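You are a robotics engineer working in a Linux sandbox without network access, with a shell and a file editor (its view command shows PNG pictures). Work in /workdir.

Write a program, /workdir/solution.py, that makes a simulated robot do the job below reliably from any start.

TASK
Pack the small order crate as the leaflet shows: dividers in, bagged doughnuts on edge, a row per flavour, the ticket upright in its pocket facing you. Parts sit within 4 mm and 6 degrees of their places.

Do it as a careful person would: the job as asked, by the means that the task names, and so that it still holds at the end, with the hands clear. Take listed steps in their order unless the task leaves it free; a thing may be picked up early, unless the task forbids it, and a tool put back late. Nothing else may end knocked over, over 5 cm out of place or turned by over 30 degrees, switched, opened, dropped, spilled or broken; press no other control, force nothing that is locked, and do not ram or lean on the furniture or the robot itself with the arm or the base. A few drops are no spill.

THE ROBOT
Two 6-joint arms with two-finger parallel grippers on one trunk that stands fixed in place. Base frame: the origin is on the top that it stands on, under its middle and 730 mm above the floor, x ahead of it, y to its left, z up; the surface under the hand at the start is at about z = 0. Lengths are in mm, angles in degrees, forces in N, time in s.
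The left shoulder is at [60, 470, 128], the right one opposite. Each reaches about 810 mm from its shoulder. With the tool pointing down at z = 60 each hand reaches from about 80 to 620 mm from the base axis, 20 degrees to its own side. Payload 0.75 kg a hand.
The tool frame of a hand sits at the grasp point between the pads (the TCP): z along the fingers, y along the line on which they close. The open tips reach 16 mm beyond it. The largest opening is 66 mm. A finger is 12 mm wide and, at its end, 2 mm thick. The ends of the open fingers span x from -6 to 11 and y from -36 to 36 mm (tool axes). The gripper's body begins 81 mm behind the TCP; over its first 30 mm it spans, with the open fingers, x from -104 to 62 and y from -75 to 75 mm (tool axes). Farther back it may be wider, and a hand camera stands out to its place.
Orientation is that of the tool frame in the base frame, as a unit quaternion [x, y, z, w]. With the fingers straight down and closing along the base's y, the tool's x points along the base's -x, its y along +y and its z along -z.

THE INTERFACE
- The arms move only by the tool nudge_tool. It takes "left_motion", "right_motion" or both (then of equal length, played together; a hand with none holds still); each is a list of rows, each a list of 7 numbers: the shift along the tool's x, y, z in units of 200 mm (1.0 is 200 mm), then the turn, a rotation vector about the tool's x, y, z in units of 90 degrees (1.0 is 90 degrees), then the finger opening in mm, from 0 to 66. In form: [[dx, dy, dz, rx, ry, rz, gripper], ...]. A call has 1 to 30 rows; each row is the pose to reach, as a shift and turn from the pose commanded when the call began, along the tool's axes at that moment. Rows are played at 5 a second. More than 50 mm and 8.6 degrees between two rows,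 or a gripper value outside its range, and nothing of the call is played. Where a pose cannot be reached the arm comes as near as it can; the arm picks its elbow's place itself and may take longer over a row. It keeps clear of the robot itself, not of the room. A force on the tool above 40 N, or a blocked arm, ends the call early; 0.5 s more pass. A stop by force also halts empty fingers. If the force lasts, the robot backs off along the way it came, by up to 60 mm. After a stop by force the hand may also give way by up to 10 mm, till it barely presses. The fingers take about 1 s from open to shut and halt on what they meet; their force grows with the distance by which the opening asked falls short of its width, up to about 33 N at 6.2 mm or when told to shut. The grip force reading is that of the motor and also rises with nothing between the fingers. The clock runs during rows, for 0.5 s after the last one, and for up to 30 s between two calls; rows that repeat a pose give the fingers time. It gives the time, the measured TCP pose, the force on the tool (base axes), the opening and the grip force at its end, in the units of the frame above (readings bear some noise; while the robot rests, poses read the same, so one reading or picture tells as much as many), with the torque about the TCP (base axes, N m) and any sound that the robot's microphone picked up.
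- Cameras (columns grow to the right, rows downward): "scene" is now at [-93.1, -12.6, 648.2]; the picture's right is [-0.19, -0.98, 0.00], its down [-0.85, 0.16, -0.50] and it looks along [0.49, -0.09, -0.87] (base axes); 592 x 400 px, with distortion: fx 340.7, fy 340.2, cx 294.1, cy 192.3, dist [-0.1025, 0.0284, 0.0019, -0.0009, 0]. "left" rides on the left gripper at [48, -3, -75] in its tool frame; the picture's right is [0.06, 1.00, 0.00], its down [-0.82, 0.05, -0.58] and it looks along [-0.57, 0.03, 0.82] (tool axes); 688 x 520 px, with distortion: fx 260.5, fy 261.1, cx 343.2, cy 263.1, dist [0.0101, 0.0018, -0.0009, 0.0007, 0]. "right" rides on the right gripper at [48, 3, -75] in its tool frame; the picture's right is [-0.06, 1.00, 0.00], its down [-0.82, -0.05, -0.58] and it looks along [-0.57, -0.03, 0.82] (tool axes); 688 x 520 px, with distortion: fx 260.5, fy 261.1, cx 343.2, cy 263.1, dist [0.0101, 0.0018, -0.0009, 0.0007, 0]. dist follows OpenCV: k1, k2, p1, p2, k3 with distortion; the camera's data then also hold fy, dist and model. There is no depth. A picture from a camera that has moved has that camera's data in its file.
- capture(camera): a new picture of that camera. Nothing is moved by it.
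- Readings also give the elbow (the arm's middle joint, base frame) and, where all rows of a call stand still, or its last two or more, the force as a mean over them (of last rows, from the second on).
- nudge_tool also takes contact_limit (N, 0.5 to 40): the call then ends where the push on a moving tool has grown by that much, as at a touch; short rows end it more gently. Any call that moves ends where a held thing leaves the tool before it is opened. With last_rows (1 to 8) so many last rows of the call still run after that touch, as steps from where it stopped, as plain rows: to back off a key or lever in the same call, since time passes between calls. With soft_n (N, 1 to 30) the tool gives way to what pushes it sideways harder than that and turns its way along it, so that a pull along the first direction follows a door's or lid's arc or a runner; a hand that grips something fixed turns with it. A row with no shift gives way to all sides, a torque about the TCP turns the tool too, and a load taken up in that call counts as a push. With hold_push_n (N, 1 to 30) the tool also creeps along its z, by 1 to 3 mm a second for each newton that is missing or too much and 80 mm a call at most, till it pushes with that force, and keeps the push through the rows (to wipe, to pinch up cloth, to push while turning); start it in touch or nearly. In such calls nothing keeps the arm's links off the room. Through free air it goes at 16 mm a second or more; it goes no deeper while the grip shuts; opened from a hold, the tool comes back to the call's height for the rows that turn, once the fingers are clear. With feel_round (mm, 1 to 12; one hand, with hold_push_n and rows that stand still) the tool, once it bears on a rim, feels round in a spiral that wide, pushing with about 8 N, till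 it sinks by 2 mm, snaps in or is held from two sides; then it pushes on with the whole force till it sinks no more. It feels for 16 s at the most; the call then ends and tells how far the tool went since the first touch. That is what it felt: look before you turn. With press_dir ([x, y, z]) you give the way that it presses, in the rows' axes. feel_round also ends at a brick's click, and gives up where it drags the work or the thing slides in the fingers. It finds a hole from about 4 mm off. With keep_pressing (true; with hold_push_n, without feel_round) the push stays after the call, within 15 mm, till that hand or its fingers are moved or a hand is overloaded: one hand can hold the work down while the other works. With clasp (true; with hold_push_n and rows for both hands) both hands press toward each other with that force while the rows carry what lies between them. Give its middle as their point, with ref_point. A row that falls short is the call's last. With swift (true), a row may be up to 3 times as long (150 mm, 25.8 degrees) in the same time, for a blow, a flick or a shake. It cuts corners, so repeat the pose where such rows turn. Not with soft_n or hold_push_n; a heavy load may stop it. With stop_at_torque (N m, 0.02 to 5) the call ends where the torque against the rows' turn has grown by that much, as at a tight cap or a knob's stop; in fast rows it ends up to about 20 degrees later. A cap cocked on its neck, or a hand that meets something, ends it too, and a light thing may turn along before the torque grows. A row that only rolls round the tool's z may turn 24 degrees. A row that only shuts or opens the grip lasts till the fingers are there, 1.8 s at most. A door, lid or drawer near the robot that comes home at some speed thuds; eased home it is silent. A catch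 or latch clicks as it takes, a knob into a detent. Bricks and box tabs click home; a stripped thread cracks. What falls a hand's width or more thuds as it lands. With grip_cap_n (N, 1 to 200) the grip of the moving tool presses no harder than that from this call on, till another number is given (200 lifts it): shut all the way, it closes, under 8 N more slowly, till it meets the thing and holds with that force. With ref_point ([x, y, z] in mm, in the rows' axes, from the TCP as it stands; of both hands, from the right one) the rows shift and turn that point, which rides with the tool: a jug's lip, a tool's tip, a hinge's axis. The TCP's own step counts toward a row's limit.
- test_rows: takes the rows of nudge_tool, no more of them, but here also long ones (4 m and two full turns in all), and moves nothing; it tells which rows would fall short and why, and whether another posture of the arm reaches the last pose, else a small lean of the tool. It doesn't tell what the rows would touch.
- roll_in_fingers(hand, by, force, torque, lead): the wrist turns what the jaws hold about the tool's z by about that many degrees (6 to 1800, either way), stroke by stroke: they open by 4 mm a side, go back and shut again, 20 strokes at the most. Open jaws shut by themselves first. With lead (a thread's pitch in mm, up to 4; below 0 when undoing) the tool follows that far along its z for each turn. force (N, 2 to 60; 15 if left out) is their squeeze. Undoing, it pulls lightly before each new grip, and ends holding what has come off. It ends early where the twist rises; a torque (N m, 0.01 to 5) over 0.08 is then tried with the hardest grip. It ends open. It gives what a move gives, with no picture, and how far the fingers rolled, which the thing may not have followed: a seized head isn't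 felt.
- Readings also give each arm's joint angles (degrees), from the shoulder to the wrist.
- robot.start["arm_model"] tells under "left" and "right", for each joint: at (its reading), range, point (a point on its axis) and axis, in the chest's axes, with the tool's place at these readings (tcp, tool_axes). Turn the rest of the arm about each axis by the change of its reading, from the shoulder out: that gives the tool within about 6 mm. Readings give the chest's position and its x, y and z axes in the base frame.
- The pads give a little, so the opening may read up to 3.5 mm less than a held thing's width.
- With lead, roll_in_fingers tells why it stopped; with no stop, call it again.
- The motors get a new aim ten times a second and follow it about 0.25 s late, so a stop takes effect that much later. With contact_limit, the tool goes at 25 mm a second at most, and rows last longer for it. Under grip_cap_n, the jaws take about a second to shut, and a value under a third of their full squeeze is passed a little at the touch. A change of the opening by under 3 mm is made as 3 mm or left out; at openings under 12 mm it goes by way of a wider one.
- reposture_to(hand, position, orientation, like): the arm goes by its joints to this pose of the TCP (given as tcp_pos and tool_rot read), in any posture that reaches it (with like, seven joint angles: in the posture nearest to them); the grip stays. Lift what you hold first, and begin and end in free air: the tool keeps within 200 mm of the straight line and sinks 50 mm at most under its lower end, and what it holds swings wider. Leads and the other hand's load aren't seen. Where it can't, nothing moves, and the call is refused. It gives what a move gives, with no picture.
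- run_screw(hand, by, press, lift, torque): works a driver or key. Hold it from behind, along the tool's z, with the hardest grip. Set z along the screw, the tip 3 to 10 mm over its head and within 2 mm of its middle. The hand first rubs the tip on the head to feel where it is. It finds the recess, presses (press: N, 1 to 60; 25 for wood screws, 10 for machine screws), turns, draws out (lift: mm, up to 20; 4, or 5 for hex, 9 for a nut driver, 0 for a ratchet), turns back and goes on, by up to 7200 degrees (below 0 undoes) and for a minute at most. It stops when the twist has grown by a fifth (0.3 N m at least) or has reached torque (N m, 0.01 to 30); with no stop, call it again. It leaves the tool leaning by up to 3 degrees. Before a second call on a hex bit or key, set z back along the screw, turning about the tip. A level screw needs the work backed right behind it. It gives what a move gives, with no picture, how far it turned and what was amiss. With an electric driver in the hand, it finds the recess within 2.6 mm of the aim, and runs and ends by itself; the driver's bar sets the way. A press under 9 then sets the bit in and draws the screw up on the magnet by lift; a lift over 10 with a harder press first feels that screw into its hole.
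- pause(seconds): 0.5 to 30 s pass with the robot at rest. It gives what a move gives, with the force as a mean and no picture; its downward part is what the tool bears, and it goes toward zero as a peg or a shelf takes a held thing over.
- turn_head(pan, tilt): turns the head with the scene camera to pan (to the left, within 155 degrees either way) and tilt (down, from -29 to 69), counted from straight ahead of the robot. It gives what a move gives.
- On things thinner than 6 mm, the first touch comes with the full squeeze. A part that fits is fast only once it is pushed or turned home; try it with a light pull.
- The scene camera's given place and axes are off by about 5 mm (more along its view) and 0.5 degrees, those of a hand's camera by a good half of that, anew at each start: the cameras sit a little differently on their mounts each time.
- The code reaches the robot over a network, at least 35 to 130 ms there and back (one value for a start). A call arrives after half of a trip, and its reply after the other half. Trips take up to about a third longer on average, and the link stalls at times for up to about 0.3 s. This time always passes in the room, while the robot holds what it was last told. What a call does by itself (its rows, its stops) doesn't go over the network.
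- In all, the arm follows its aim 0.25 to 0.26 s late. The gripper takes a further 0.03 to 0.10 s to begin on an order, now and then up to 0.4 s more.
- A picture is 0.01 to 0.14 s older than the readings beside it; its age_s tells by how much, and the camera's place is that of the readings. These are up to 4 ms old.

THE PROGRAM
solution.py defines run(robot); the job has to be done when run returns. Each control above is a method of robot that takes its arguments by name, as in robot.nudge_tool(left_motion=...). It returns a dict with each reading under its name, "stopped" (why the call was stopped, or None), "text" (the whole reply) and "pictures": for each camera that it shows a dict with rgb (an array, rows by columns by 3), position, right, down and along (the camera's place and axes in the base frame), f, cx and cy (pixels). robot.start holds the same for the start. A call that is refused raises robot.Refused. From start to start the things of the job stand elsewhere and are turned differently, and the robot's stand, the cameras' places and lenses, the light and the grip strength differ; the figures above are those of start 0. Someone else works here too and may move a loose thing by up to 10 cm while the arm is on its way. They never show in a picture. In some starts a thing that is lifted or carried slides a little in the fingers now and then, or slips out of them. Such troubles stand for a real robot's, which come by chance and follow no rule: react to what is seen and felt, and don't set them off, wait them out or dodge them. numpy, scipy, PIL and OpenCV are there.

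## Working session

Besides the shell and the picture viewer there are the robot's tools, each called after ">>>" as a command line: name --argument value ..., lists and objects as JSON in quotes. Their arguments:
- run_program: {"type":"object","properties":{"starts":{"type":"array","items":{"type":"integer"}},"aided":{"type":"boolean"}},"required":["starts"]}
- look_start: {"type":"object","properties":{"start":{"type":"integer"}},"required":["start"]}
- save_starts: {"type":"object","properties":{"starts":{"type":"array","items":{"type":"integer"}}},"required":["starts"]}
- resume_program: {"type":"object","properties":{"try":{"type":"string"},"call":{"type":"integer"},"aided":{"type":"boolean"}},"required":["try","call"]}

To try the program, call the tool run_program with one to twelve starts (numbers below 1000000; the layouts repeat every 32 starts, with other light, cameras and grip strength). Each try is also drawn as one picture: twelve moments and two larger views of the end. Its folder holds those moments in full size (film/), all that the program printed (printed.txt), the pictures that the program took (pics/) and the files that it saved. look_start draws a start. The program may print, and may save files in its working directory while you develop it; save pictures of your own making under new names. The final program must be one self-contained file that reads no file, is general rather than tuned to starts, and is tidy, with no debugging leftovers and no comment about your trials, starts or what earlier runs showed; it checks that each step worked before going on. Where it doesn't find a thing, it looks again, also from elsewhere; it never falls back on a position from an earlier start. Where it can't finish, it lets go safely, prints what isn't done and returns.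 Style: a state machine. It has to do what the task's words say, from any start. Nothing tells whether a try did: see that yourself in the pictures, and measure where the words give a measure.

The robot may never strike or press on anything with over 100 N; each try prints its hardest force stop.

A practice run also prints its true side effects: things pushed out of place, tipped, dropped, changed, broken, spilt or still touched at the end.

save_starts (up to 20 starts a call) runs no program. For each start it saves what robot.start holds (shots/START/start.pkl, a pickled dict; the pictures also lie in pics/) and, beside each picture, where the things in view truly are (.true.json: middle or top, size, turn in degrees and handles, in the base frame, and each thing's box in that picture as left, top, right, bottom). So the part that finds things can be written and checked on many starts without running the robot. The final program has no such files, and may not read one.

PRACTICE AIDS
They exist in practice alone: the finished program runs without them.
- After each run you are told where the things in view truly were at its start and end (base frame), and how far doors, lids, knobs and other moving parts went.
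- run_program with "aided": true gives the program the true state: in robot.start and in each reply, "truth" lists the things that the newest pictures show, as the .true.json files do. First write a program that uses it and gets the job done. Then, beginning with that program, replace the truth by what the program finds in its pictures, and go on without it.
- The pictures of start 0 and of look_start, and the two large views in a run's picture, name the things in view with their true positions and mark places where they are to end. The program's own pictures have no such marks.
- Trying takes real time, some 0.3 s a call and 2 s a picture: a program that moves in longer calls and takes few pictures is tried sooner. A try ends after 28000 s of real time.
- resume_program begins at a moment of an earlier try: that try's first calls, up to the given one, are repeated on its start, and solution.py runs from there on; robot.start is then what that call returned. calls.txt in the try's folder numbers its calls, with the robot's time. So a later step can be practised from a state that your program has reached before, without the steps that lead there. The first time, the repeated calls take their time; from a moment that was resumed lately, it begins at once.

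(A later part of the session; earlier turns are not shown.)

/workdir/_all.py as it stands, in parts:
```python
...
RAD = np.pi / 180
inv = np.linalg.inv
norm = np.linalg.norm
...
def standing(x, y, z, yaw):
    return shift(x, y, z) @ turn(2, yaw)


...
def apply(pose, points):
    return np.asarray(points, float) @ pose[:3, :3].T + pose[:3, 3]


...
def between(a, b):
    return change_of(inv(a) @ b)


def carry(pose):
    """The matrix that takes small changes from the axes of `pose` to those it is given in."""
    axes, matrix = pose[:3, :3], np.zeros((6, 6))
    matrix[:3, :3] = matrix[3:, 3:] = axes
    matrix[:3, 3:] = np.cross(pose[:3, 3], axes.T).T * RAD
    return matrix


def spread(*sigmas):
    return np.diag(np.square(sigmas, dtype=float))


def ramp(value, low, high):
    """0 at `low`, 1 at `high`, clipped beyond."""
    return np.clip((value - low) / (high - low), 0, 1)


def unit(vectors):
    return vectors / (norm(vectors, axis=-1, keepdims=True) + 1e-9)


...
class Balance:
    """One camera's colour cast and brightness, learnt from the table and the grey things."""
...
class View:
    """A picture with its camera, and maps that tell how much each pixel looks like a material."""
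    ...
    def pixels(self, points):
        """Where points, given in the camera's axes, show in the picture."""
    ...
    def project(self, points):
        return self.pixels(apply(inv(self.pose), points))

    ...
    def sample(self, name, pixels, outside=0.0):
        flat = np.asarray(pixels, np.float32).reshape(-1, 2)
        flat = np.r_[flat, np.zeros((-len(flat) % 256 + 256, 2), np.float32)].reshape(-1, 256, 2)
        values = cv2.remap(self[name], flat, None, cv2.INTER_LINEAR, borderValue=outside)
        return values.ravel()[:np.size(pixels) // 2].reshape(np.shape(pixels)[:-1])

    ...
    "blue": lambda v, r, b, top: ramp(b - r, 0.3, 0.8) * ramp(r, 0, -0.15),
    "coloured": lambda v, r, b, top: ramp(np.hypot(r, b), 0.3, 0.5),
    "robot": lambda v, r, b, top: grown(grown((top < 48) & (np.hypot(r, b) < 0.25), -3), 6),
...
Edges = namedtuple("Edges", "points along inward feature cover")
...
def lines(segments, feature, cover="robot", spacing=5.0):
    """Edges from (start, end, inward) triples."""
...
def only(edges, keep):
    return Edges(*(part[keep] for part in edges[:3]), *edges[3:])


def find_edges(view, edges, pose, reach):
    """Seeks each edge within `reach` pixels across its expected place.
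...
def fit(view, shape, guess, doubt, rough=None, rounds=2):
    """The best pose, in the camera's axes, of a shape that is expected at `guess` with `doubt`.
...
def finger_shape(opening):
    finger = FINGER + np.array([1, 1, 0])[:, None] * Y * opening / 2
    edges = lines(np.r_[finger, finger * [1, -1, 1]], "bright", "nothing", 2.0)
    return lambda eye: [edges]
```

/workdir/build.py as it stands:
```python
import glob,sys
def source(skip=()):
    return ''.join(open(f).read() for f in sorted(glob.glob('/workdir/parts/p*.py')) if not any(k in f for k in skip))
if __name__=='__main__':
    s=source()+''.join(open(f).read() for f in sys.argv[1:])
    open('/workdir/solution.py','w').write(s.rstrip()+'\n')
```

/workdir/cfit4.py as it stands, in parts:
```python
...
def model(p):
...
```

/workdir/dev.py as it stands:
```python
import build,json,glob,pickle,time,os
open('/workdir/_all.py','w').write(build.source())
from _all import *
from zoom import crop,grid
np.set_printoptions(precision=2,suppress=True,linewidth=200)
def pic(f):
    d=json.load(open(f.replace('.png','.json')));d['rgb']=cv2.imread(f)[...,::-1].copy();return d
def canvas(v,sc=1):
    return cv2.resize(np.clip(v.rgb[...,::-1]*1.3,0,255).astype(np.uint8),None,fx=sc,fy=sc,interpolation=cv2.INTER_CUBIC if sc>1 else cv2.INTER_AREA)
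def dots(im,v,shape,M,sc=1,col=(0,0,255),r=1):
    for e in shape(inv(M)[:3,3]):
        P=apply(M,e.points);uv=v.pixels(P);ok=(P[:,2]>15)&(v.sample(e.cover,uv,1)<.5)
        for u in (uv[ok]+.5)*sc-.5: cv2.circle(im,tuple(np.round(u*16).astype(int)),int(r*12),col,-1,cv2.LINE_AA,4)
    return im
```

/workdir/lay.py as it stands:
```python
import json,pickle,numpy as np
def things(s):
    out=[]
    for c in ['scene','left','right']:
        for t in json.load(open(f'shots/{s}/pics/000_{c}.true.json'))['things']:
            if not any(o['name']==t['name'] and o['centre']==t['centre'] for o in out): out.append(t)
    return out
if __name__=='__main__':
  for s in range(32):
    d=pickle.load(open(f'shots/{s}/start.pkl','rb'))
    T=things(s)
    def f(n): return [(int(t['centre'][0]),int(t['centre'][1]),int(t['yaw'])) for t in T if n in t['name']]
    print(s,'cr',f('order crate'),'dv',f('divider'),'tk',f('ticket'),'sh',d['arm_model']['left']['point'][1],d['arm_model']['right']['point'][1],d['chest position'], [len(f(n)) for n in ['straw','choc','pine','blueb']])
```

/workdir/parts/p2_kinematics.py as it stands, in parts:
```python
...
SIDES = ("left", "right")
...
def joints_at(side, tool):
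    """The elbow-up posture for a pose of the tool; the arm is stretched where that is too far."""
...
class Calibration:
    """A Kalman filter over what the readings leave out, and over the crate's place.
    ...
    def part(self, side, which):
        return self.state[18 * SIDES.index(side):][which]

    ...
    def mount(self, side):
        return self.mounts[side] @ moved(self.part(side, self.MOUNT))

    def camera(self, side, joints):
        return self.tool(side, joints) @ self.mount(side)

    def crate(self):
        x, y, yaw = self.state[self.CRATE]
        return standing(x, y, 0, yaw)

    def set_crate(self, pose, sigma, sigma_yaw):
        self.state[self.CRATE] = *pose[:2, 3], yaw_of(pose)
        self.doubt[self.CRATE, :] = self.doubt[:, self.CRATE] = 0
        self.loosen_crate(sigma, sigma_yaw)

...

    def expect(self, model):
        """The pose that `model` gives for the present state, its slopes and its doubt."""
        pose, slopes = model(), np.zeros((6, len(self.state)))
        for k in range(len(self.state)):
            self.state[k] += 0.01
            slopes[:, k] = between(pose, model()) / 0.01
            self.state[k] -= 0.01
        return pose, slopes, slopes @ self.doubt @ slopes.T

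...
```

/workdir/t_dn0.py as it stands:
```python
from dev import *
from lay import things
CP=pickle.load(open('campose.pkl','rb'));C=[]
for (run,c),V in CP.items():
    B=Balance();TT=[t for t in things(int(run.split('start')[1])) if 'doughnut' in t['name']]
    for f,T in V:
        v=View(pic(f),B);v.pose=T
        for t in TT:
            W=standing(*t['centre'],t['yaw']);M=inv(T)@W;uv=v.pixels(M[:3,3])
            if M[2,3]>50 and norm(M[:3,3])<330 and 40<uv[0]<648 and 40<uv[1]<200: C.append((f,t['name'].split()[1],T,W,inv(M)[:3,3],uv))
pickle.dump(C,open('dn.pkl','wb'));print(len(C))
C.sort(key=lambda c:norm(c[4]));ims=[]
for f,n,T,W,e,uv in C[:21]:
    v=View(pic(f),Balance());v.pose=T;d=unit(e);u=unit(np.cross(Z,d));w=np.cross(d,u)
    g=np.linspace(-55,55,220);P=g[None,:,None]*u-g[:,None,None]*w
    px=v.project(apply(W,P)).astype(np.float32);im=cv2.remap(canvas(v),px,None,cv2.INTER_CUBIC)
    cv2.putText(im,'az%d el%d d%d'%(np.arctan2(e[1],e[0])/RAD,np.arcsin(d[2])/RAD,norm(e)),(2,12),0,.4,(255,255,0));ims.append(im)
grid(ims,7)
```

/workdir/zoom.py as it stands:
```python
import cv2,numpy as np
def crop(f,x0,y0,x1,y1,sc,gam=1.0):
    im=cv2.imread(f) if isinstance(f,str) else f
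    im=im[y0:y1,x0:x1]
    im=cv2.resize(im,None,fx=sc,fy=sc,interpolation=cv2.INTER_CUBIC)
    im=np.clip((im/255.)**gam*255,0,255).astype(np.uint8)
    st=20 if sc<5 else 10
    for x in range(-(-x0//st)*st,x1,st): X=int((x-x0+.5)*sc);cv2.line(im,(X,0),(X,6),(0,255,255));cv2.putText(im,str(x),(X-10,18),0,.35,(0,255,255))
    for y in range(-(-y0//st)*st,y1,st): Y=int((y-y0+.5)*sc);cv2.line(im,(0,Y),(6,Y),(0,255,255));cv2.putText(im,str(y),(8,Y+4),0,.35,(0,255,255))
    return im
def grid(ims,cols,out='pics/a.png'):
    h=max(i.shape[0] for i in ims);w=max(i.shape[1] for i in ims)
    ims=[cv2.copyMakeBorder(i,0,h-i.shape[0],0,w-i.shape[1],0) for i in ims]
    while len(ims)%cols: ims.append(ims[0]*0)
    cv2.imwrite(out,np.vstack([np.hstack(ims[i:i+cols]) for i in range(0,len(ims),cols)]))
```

View /workdir/pics/a.png

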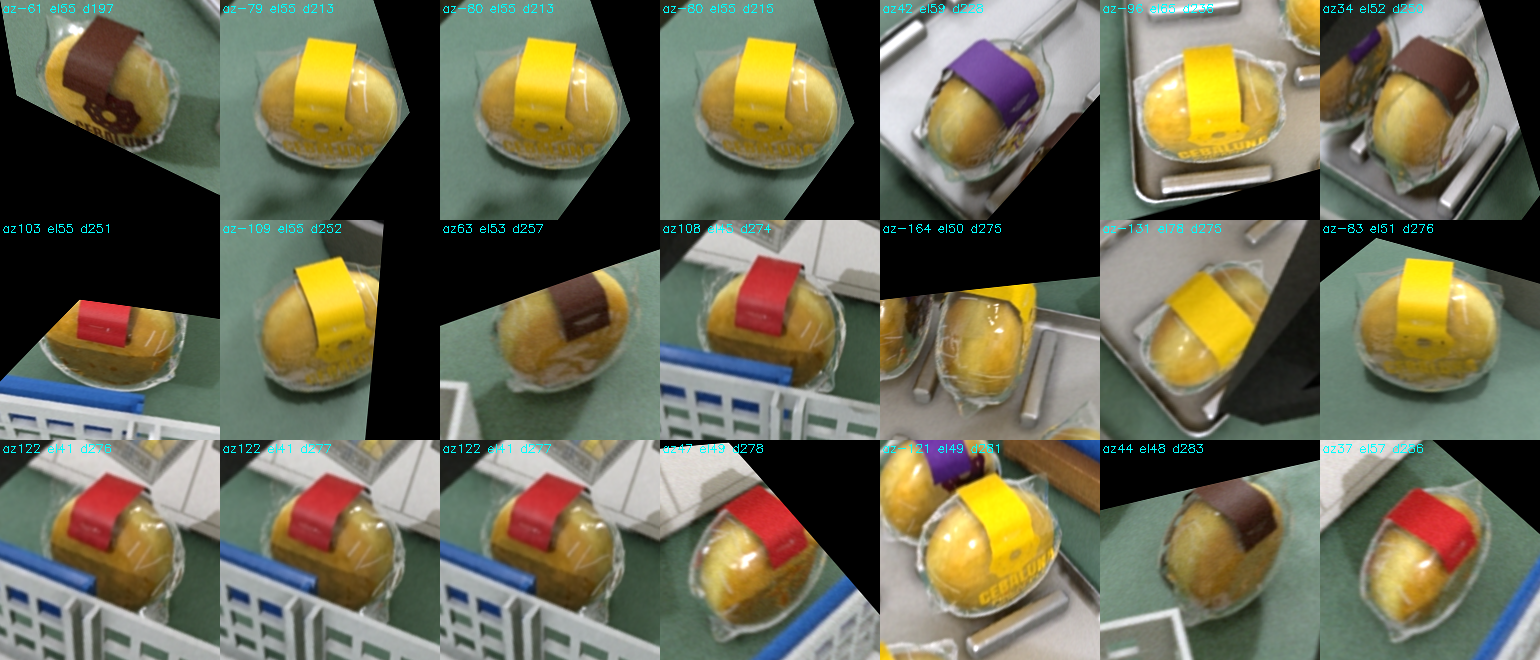

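```bash
cd /workdir && python - <<'E'
s=open('parts/p2_kinematics.py').read()
i=s.index('    def expect(self')
s=s[:i]+'''    def expect(self, model, noise):
        """The pose that `model` gives for the present state, its doubt, and its slopes over the state."""
        pose, slopes = model(), np.zeros((6, len(self.state)))
        for k in range(len(self.state)):
            self.state[k] += 0.01
            slopes[:, k] = between(pose, model()) / 0.01
            self.state[k] -= 0.01
        return pose, slopes @ self.doubt @ slopes.T + noise, slopes

    def learn(self, expected, seen):
        """Takes in a fit that began from what `expect` gave."""
        pose, doubt, slopes = expected
        gain = self.doubt @ slopes.T @ inv(doubt)
        self.state += gain @ between(pose, seen.pose)
        self.doubt -= gain @ (doubt - seen.doubt) @ gain.T


'''
open('parts/p2_kinematics.py','w').write(s)
E
cat > t_ekf.py <<'E'
from dev import *
from t_cal import mount
D=pickle.load(open('cal.pkl','rb'));OUT={}
for run in('009_start8','009_start12'):
    L=pickle.load(open(f'runs/{run}/log.pkl','rb'));cal=Calibration({c:mount(run,c) for c in SIDES});cal.set_crate(D[run,'left'][0],.5,.3)
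    for c in SIDES:
        caps=[e for e in L if e[0]=='cap' and e[1]==c];B=Balance();V=[]
        for i,((f,S,F),e) in enumerate(zip(D[run,c][1],caps)):
            v=View(pic(f),B);q=joints_at(c,v.stated@inv(cal.mounts[c]))
            if i<3:
                E=cal.expect(lambda:inv(cal.mount(c)),spread(*[.1]*3,*[.02]*3));F=fit(v,finger_shape(e[3][c+'_grip_width']),*E[:2]);cal.learn(E,F);print('   mount','%.2f'%F.share,cal.part(c,cal.MOUNT))
            m=lambda:inv(cal.camera(c,q))@cal.crate();g=m();A=carry(inv(g));E=cal.expect(m,A@cal.UNMODELLED@A.T)
            F=fit(v,crate_shape,*E[:2],crate_outline,9 if i<3 else 2)
            tcp=inv(cal.mount(c));err=between(inv(g)@tcp,inv(F.pose)@tcp)
            if i<3 or norm(err[:3])>2.5: print(run,c,i,'%.2f'%F.share,err)
            if F.share>.5: cal.learn(E,F);V.append((f,cal.crate()@inv(F.pose)))
        OUT[run,c]=V
pickle.dump(OUT,open('campose.pkl','wb'))
E
python t_ekf.py
```

```text
   mount 0.83 [ 1.05 -2.21 -0.98  0.06  0.03  0.02]
009_start8 left 0 0.43 [-0.15  8.08 -3.99 -1.41 -0.39  2.75]
   mount 0.89 [ 1.12 -3.03  3.05  0.09  0.    0.13]
009_start8 left 1 0.68 [-2.12 -1.76  3.72  0.1  -1.59  3.38]
   mount 0.86 [ 1.13 -3.04  3.14  0.1  -0.    0.16]
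009_start8 left 2 0.58 [-0.72 -2.59 -1.96  0.08 -0.46  0.14]
   mount 0.89 [ 1.18  0.53  0.21 -0.02  0.03  0.03]
009_start8 right 0 0.79 [ 2.41 -0.91  2.83 -1.32  0.79  3.04]
   mount 0.91 [ 1.27  0.49  0.46 -0.03 -0.01  0.12]
009_start8 right 1 0.80 [-0.18  0.35 -0.1   0.2  -0.11 -0.23]
   mount 0.88 [ 1.34  0.42  0.48 -0.09 -0.06  0.15]
009_start8 right 2 0.77 [ 0.29  0.01 -0.28  0.   -0.04 -0.1 ]
   mount 0.68 [3.96 0.37 0.59 0.03 0.08 0.01]
009_start12 left 0 0.64 [-0.9  -1.42 -6.58  0.47 -2.44  2.26]
   mount 0.79 [ 3.92 -0.18  2.94  0.04  0.09  0.05]
009_start12 left 1 0.69 [ 0.11  0.1   0.76  0.05 -0.16 -0.04]
   mount 0.80 [ 3.93 -0.18  2.97  0.03  0.1   0.06]
009_start12 left 2 0.82 [ 0.35 -0.08  0.23  0.07  0.04  0.01]
   mount 0.83 [-1.04  2.46  1.22 -0.04  0.02  0.07]
009_start12 right 0 0.75 [-10.18   0.33   2.38   0.56  -3.05   0.41]
   mount 0.80 [-1.03  2.04  2.8  -0.08  0.03  0.11]
009_start12 right 1 0.78 [ 1.87  0.24  0.18  0.38 -0.09  0.13]
   mount 0.91 [-1.03  2.01  2.8  -0.11  0.04  0.12]
009_start12 right 2 0.72 [ 0.22  4.41 -3.   -0.75  0.82  0.35]
```

```bash
cd /workdir && python t_dn0.py >/dev/null; cat > t_dn1.py <<'E'
from dev import *
from lay import things
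C=pickle.load(open('dn.pkl','rb'));BAL={};S={}
def add(k,v,P):
    uv=v.project(P).round().astype(int);ok=(uv>=0).all(1)&(uv<v.size).all(1);uv=uv[ok]
    S.setdefault(k,[]).append(np.c_[[t[uv[:,1],uv[:,0]] for t in v.tints]].T)
g=np.array(list(product(np.linspace(-1,1,5),repeat=2)))
for f,n,T,W,e,uv in C:
    v=View(pic(f),BAL.setdefault(f.split('/')[1]+f[-8:],Balance()));v.pose=T
    add('hand '+n,v,apply(W,np.c_[g*[6,8],36+0*g[:,0]]))
    for s in(-1,1):
        if s*e[0]>-30: add('hand bun',v,apply(W,np.c_[g*[4,6]+[s*22,0],22+0*g[:,0]]))
for s in range(32):
    d=pickle.load(open(f'shots/{s}/start.pkl','rb'));v=View(d['pictures']['scene'],Balance())
    for t in things(s):
        if 'doughnut' in t['name']:
            n=t['name'].split()[1];W=standing(*t['centre'],t['yaw'])
            add('scene '+n,v,apply(W,np.c_[g*[3,4],34+0*g[:,0]]))
            add('scene bun',v,apply(W,np.c_[g*[2,3]+[22*np.sign(inv(W)[0]@v.pose[:,3]),0],15+0*g[:,0]]))
for k in sorted(S): A=np.vstack(S[k]);print('%-18s'%k,*[np.percentile(A[:,i],[10,30,50,70,90]) for i in range(3)])
E
python t_dn1.py
```

```text
hand blueberry     [0.34 0.4  0.43 0.47 0.57] [0.61 0.66 0.73 0.77 0.89] [ 99.5  107.5  116.07 121.58 126.88]
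hand bun           [0.09 0.11 0.13 0.15 0.19] [-0.76 -0.63 -0.56 -0.5  -0.38] [118.63 136.31 150.03 162.86 181.65]
hand chocolate     [0.21 0.29 0.33 0.4  0.49] [-0.24 -0.18 -0.14 -0.11 -0.06] [68.39 73.68 78.61 82.75 93.24]
hand pineapple     [0.17 0.17 0.18 0.19 0.2 ] [-2.43 -2.3  -2.17 -1.89 -1.24] [163.41 185.3  193.43 200.88 215.41]
hand strawberry    [1.16 1.25 1.29 1.33 1.39] [-0.03  0.    0.03  0.05  0.06] [143.63 156.14 160.86 164.38 173.83]
scene blueberry    [0.21 0.39 0.47 0.53 0.58] [0.04 0.6  0.75 0.84 0.9 ] [ 76.    92.08 104.   113.18 126.89]
scene bun          [0.08 0.11 0.14 0.17 0.22] [-0.82 -0.69 -0.6  -0.51 -0.4 ] [116.79 134.61 145.32 155.6  170.67]
scene chocolate    [0.17 0.3  0.36 0.41 0.48] [-0.46 -0.29 -0.21 -0.16 -0.1 ] [ 55.5   67.87  75.73  81.96 113.4 ]
scene pineapple    [0.12 0.15 0.16 0.17 0.19] [-2.07 -1.77 -1.49 -1.14 -0.61] [141.08 168.88 184.98 193.24 201.09]
scene strawberry   [0.47 0.95 1.09 1.19 1.29] [-0.29 -0.04  0.03  0.06  0.09] [130.25 148.5  157.46 163.26 170.76]
```

```bash
cd /workdir && python - <<'E'
s=open('parts/p3_vision.py').read()
s=s.replace('''    "coloured": lambda''','''    "warm": lambda v, r, b, top: ramp(r - b, 0.1, 0.7) * ramp(top, 35, 55),
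    "bun": lambda v, r, b, top: ramp(b, -0.15, -0.45) * ramp(r, -0.05, 0.05) * ramp(r, 0.42, 0.28) * ramp(top, 45, 70),
    "strawberry": lambda v, r, b, top: ramp(r, 0.5, 1.0) * ramp(b, 0.45, 0.25),
    "chocolate": lambda v, r, b, top: (ramp(r + b / 2, 0.03, 0.22) * ramp(r, 0.8, 0.6) * ramp(b, 0.2, 0.05)
                                       * ramp(top, 135, 105) * ramp(top, 25, 40)),
    "pineapple": lambda v, r, b, top: ramp(b, -0.75, -1.5) * ramp(r, 0.45, 0.3) * ramp(top, 100, 150),
    "blueberry": lambda v, r, b, top: ramp(b, 0.2, 0.55) * ramp(r, 0, 0.25),
    "coloured": lambda''')
open('parts/p3_vision.py','w').write(s)
s=open('parts/p4_shapes.py').read()
s+='''# A doughnut's origin is its middle; y runs through its faces, and its band is folded over its top.
BUN = np.array([33.5, 17.5, 33.5])
BAND_HALF_WIDTH = 11.5
BAND_FOLD = np.array([(20.5, 12.0), (20.3, 22.0), (18.5, 30.5), (13.0, 36.0)])


def doughnut_shape(flavour):
    fold = np.r_[BAND_FOLD, BAND_FOLD[::-1] * [-1, 1]] @ np.array([Y, Z])
    wing = X * BAND_HALF_WIDTH
    normals = unit(np.cross(fold[1:] - fold[:-1], X))
    sides = [lines([(a + k * wing, b + k * wing, -k * X) for k in (-1, 1)], flavour, spacing=2.5)
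             for a, b in zip(fold, fold[1:])]
    crossings = [lines([(point - wing, point + wing, inward)], flavour, spacing=2.5)
                 for point, inward in zip(fold, [Z, *(-normals[1:] - normals[:-1]), Z])]
    angles = np.arange(0, 360, 6)[:, None] * RAD

    def shape(eye):
        facing = (unit(eye - fold[1:]) * normals).sum(1) > 0.05
        border = np.r_[False, facing] != np.r_[facing, False]
        band = [e for e, shown in zip(sides + crossings, np.r_[facing, border]) if shown]
        sight = eye / BUN
        u = unit(np.cross(sight, Y + 0.01))
        v = unit(np.cross(sight, u))
        ring = u * np.cos(angles) + v * np.sin(angles)
        points = (sight / (sight @ sight) + ring * np.sqrt(1 - 1 / (sight @ sight))) * BUN
        bun = Edges(points, unit(np.cross(sight, ring) * BUN), -unit(ring * BUN), "warm", "robot")
        bare = (abs(points[:, 0]) > BAND_HALF_WIDTH + 7) | (points[:, 2] < -10)
        return [only(bun, bare)] + [Edges(*(np.concatenate(p) for p in zip(*(e[:3] for e in band))), flavour, "robot")]
    return shape


'''
open('parts/p4_shapes.py','w').write(s)
E
cat > t_dn2.py <<'E'
from dev import *
import _all
C=pickle.load(open('dn.pkl','rb'));BAL={};O=[]
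for f,n,T,W,e,uv in C:
    v=View(pic(f),BAL.setdefault(f.split('/')[1]+f[-8:],Balance()));v.pose=T;O.append((v,n,inv(T)@W))
def setp(p):
    _all.BUN=np.array([p[0],p[1],p[0]]);_all.BAND_HALF_WIDTH=p[2];_all.BAND_FOLD=p[3:].reshape(4,2).copy()
def show(name):
    ims=[];E=[]
    for v,n,M in sorted(O,key=lambda o:norm(o[2][:3,3])):
        F=fit(v,doughnut_shape(n),M@standing(2,-2,0,6),spread(5,5,.7,.3,.3,10));E.append(np.r_[between(M,F.pose),F.share]);u=v.pixels(M[:3,3]).astype(int);k=4
        im=dots(canvas(v,k),v,doughnut_shape(n),F.pose,k,(255,0,0),1.6);im=cv2.copyMakeBorder(im,200,200,200,200,0);r=int(50*260/M[2,3]*k)
        ims.append(cv2.resize(im[max(0,u[1]*k+200-r):u[1]*k+200+r,max(0,u[0]*k+200-r):u[0]*k+200+r],(250,250),interpolation=cv2.INTER_AREA))
    E=np.array(E);print(name,np.percentile(abs(E),[10,50,90,100],axis=0),sep='\n');grid(ims[:24:2],6)
if __name__=='__main__':
  p=np.r_[33.5,17.5,11.5,BAND_FOLD.ravel()];p0=p.copy()
  from scipy.optimize import minimize
  def cost(p):
    setp(p);c=0
    for v,n,M in O:
        for e in doughnut_shape(n)(inv(M)[:3,3]):
            off,st,J=find_edges(v,e,M,4);mm=off/norm(J[:,:3],axis=1)
            if len(off): c+=((1-np.exp(-(mm/1.5)**2))*st).sum()/(st.sum()+3)
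    return c+.02*((p-p0)**2).sum()
  for st in(1,1,.5,.5,.25):
    for k in range(len(p)):
        c=cost(p)
        for d in(st,-st):
            q=p.copy();q[k]+=d
            if cost(q)<c: p=q;break
  print(p);setp(p);show('fit')
E
python t_dn2.py
```

```text
[34.75 20.75 10.5  20.5  11.75 20.3  22.   17.5  29.75 12.   35.  ]
fit
[[0.08 0.13 0.01 0.   0.   0.19 0.33]
 [0.82 0.64 0.03 0.   0.01 0.88 0.46]
 [1.54 1.8  0.09 0.01 0.01 3.3  0.56]
 [2.26 2.62 0.11 0.02 0.02 7.66 0.59]]
```

View /workdir/pics/a.png

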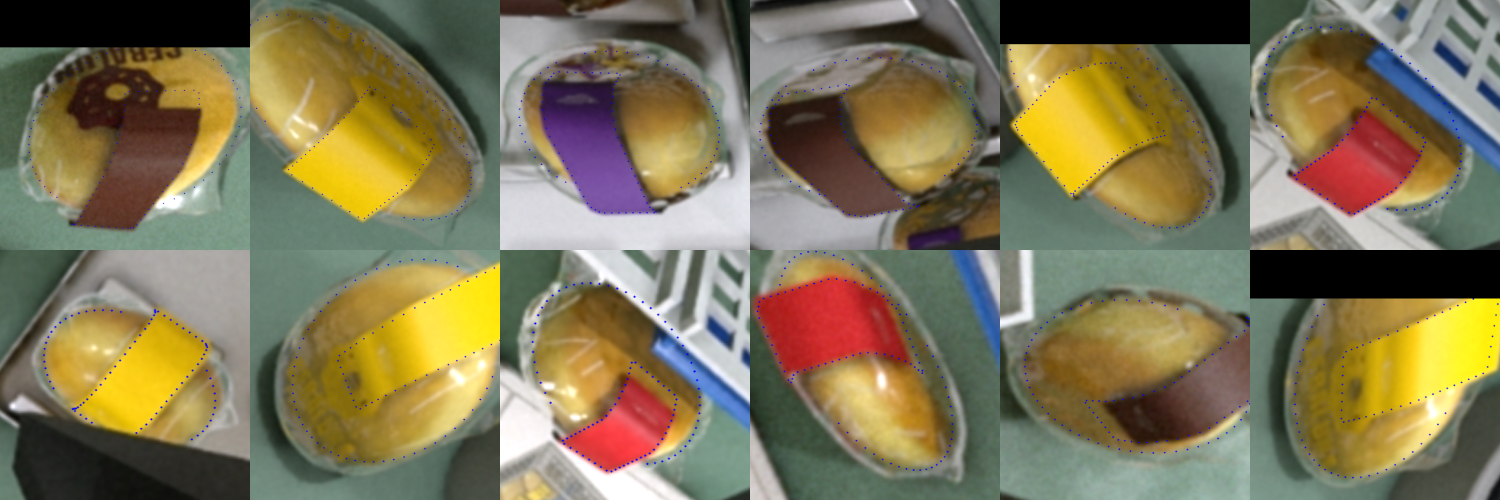

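```bash
cd /workdir && sed -i 's/BAND_FOLD = np.array(.*/BAND_FOLD = np.array([(20.0, 19.0), (19.5, 25.0), (17.0, 30.5), (12.0, 35.0)])/' parts/p4_shapes.py && sed -i 's/p=np.r_\[33.5,17.5,11.5/p=np.r_[33.5,19.5,11/' t_dn2.py && python t_dn2.py && cp pics/a.png pics/b.png && python - <<'E'
from dev import *
L=pickle.load(open('runs/007_start2/log.pkl','rb'))
fs=sorted(glob.glob('runs/007_start2/pics/*_right.png'))[1:];caps=[e for e in L if e[0]=='cap' and e[1]=='right']
print([(f[-13:-10],e[3]['right_tcp_pos'],e[3]['right_grip_width']) for f,e in zip(fs,caps)])
grid([cv2.resize(cv2.imread(f)[:400,100:600],None,fx=.75,fy=.75) for f in fs[-8:]],4)
E
```

```text
[34.5  22.75 10.5  21.   20.   18.   25.   16.5  30.75 12.   35.  ]
fit
[[0.08 0.13 0.01 0.   0.   0.32 0.39]
 [0.63 0.52 0.03 0.01 0.01 0.92 0.53]
 [1.36 1.48 0.09 0.01 0.02 2.76 0.61]
 [2.45 2.21 0.11 0.02 0.03 4.42 0.73]]
[('007', [154.1, -30.9, 161.6], 66.0), ('009', [158.3, -28.8, 160.1], 66.0), ('012', [156.5, -117.2, 104.5], 66.0), ('014', [157.4, -29.0, 132.1], 66.0), ('019', [155.0, -26.1, 59.4], 41.2), ('025', [154.9, -26.2, 50.9], 41.2), ('031', [154.5, -26.7, 44.0], 41.0), ('038', [153.9, -28.1, 36.1], 40.8), ('044', [154.4, -27.7, 27.6], 40.8), ('052', [152.4, -25.1, 138.8], 40.8), ('057', [266.5, -71.6, 142.6], 40.8), ('060', [268.1, -70.3, 110.0], 40.8), ('062', [268.0, -71.4, 74.1], 40.8), ('064', [268.5, -70.9, 54.9], 40.8), ('068', [269.0, -71.0, 54.0], 47.6), ('070', [267.2, -71.9, 142.5], 47.8)]
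```

View /workdir/pics/a.png

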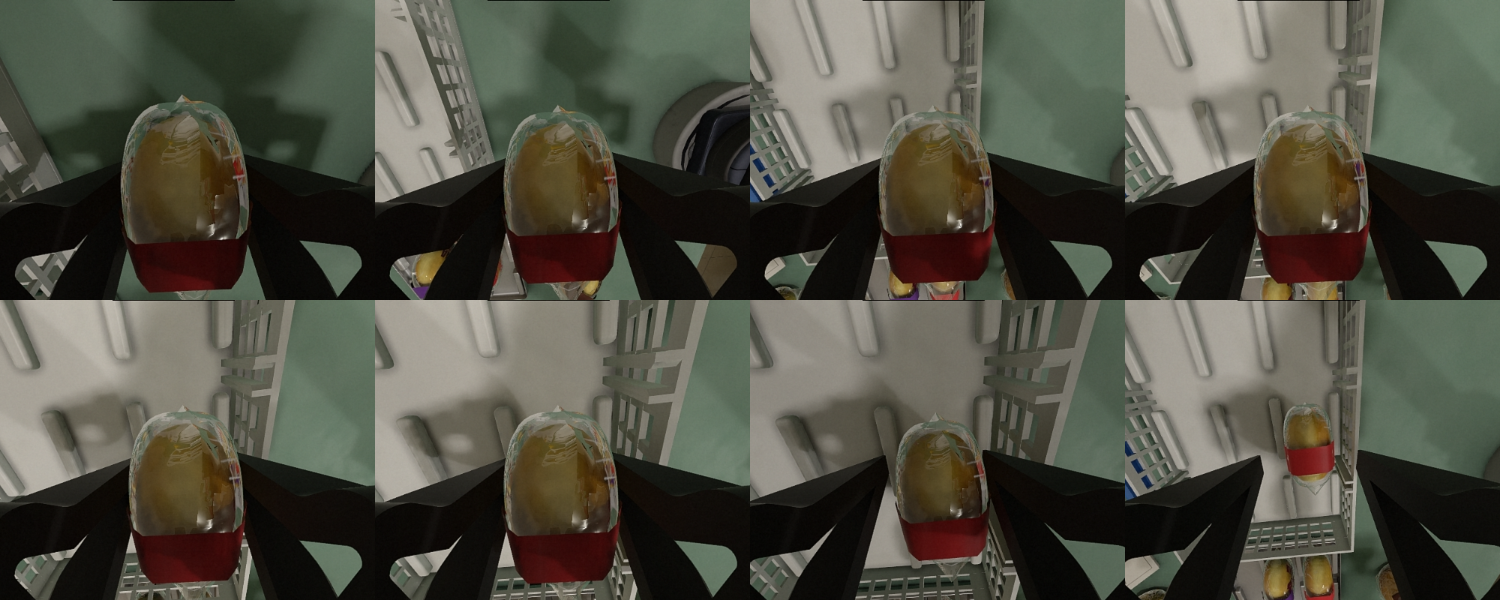

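```bash
cd /workdir
cat > t_dv0.py <<'E'
from dev import *
from lay import things
CP=pickle.load(open('campose.pkl','rb'));C=[]
VS=[]
for (run,c),V in CP.items():
    B=Balance()
    for f,T in V: v=View(pic(f),B);v.pose=T;VS.append((int(run.split('start')[1]),f,v))
for s in range(32):
    for c in SIDES:
        f=f'shots/{s}/pics/000_{c}.png';VS.append((s,f,View(pic(f),Balance())))
R={'divider':[],'ticket':[]}
for s,f,v in VS:
    for t in things(s):
        for k in R:
            if t['name'].endswith(k):
                W=standing(*t['centre'],t['yaw']);M=inv(v.pose)@W;uv=v.pixels(M[:3,3])
                if M[2,3]>50 and 60<uv[0]<628 and 30<uv[1]<400 and v.sample('robot',uv[None])[0]<.5: R[k].append((norm(M[:3,3]),s,f,v,W,uv))
ims=[]
for k in R:
    R[k].sort(key=lambda r:r[0]);seen=set()
    for d,s,f,v,W,uv in R[k]:
        if s in seen or len(seen)>=5: continue
        seen.add(s);e=(inv(W)@v.pose)[:3,3];dd=unit(e);u=unit(np.cross(Z,dd));w=np.cross(dd,u);r=120 if k=='divider' else 65
        g=np.linspace(-r,r,300);P=g[None,:,None]*u-g[:,None,None]*w
        im=cv2.remap(canvas(v),v.project(apply(W,P)).astype(np.float32),None,cv2.INTER_CUBIC)
        cv2.putText(im,'s%d az%d el%d d%d'%(s,np.arctan2(e[1],e[0])/RAD,np.arcsin(dd[2])/RAD,d),(2,12),0,.4,(255,255,0));ims.append(im)
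for s in(0,3,9,12,21):
    v=View(pic(f'shots/{s}/pics/000_scene.png'),Balance());t=[t for t in things(s) if 'ticket' in t['name']][0];u=v.project(t['centre']).astype(int)
    ims.append(cv2.resize(canvas(v)[u[1]-30:u[1]+30,u[0]-30:u[0]+30],(300,300),interpolation=cv2.INTER_CUBIC))
grid(ims,5)
E
python t_dv0.py
```

```text
(no output)
```

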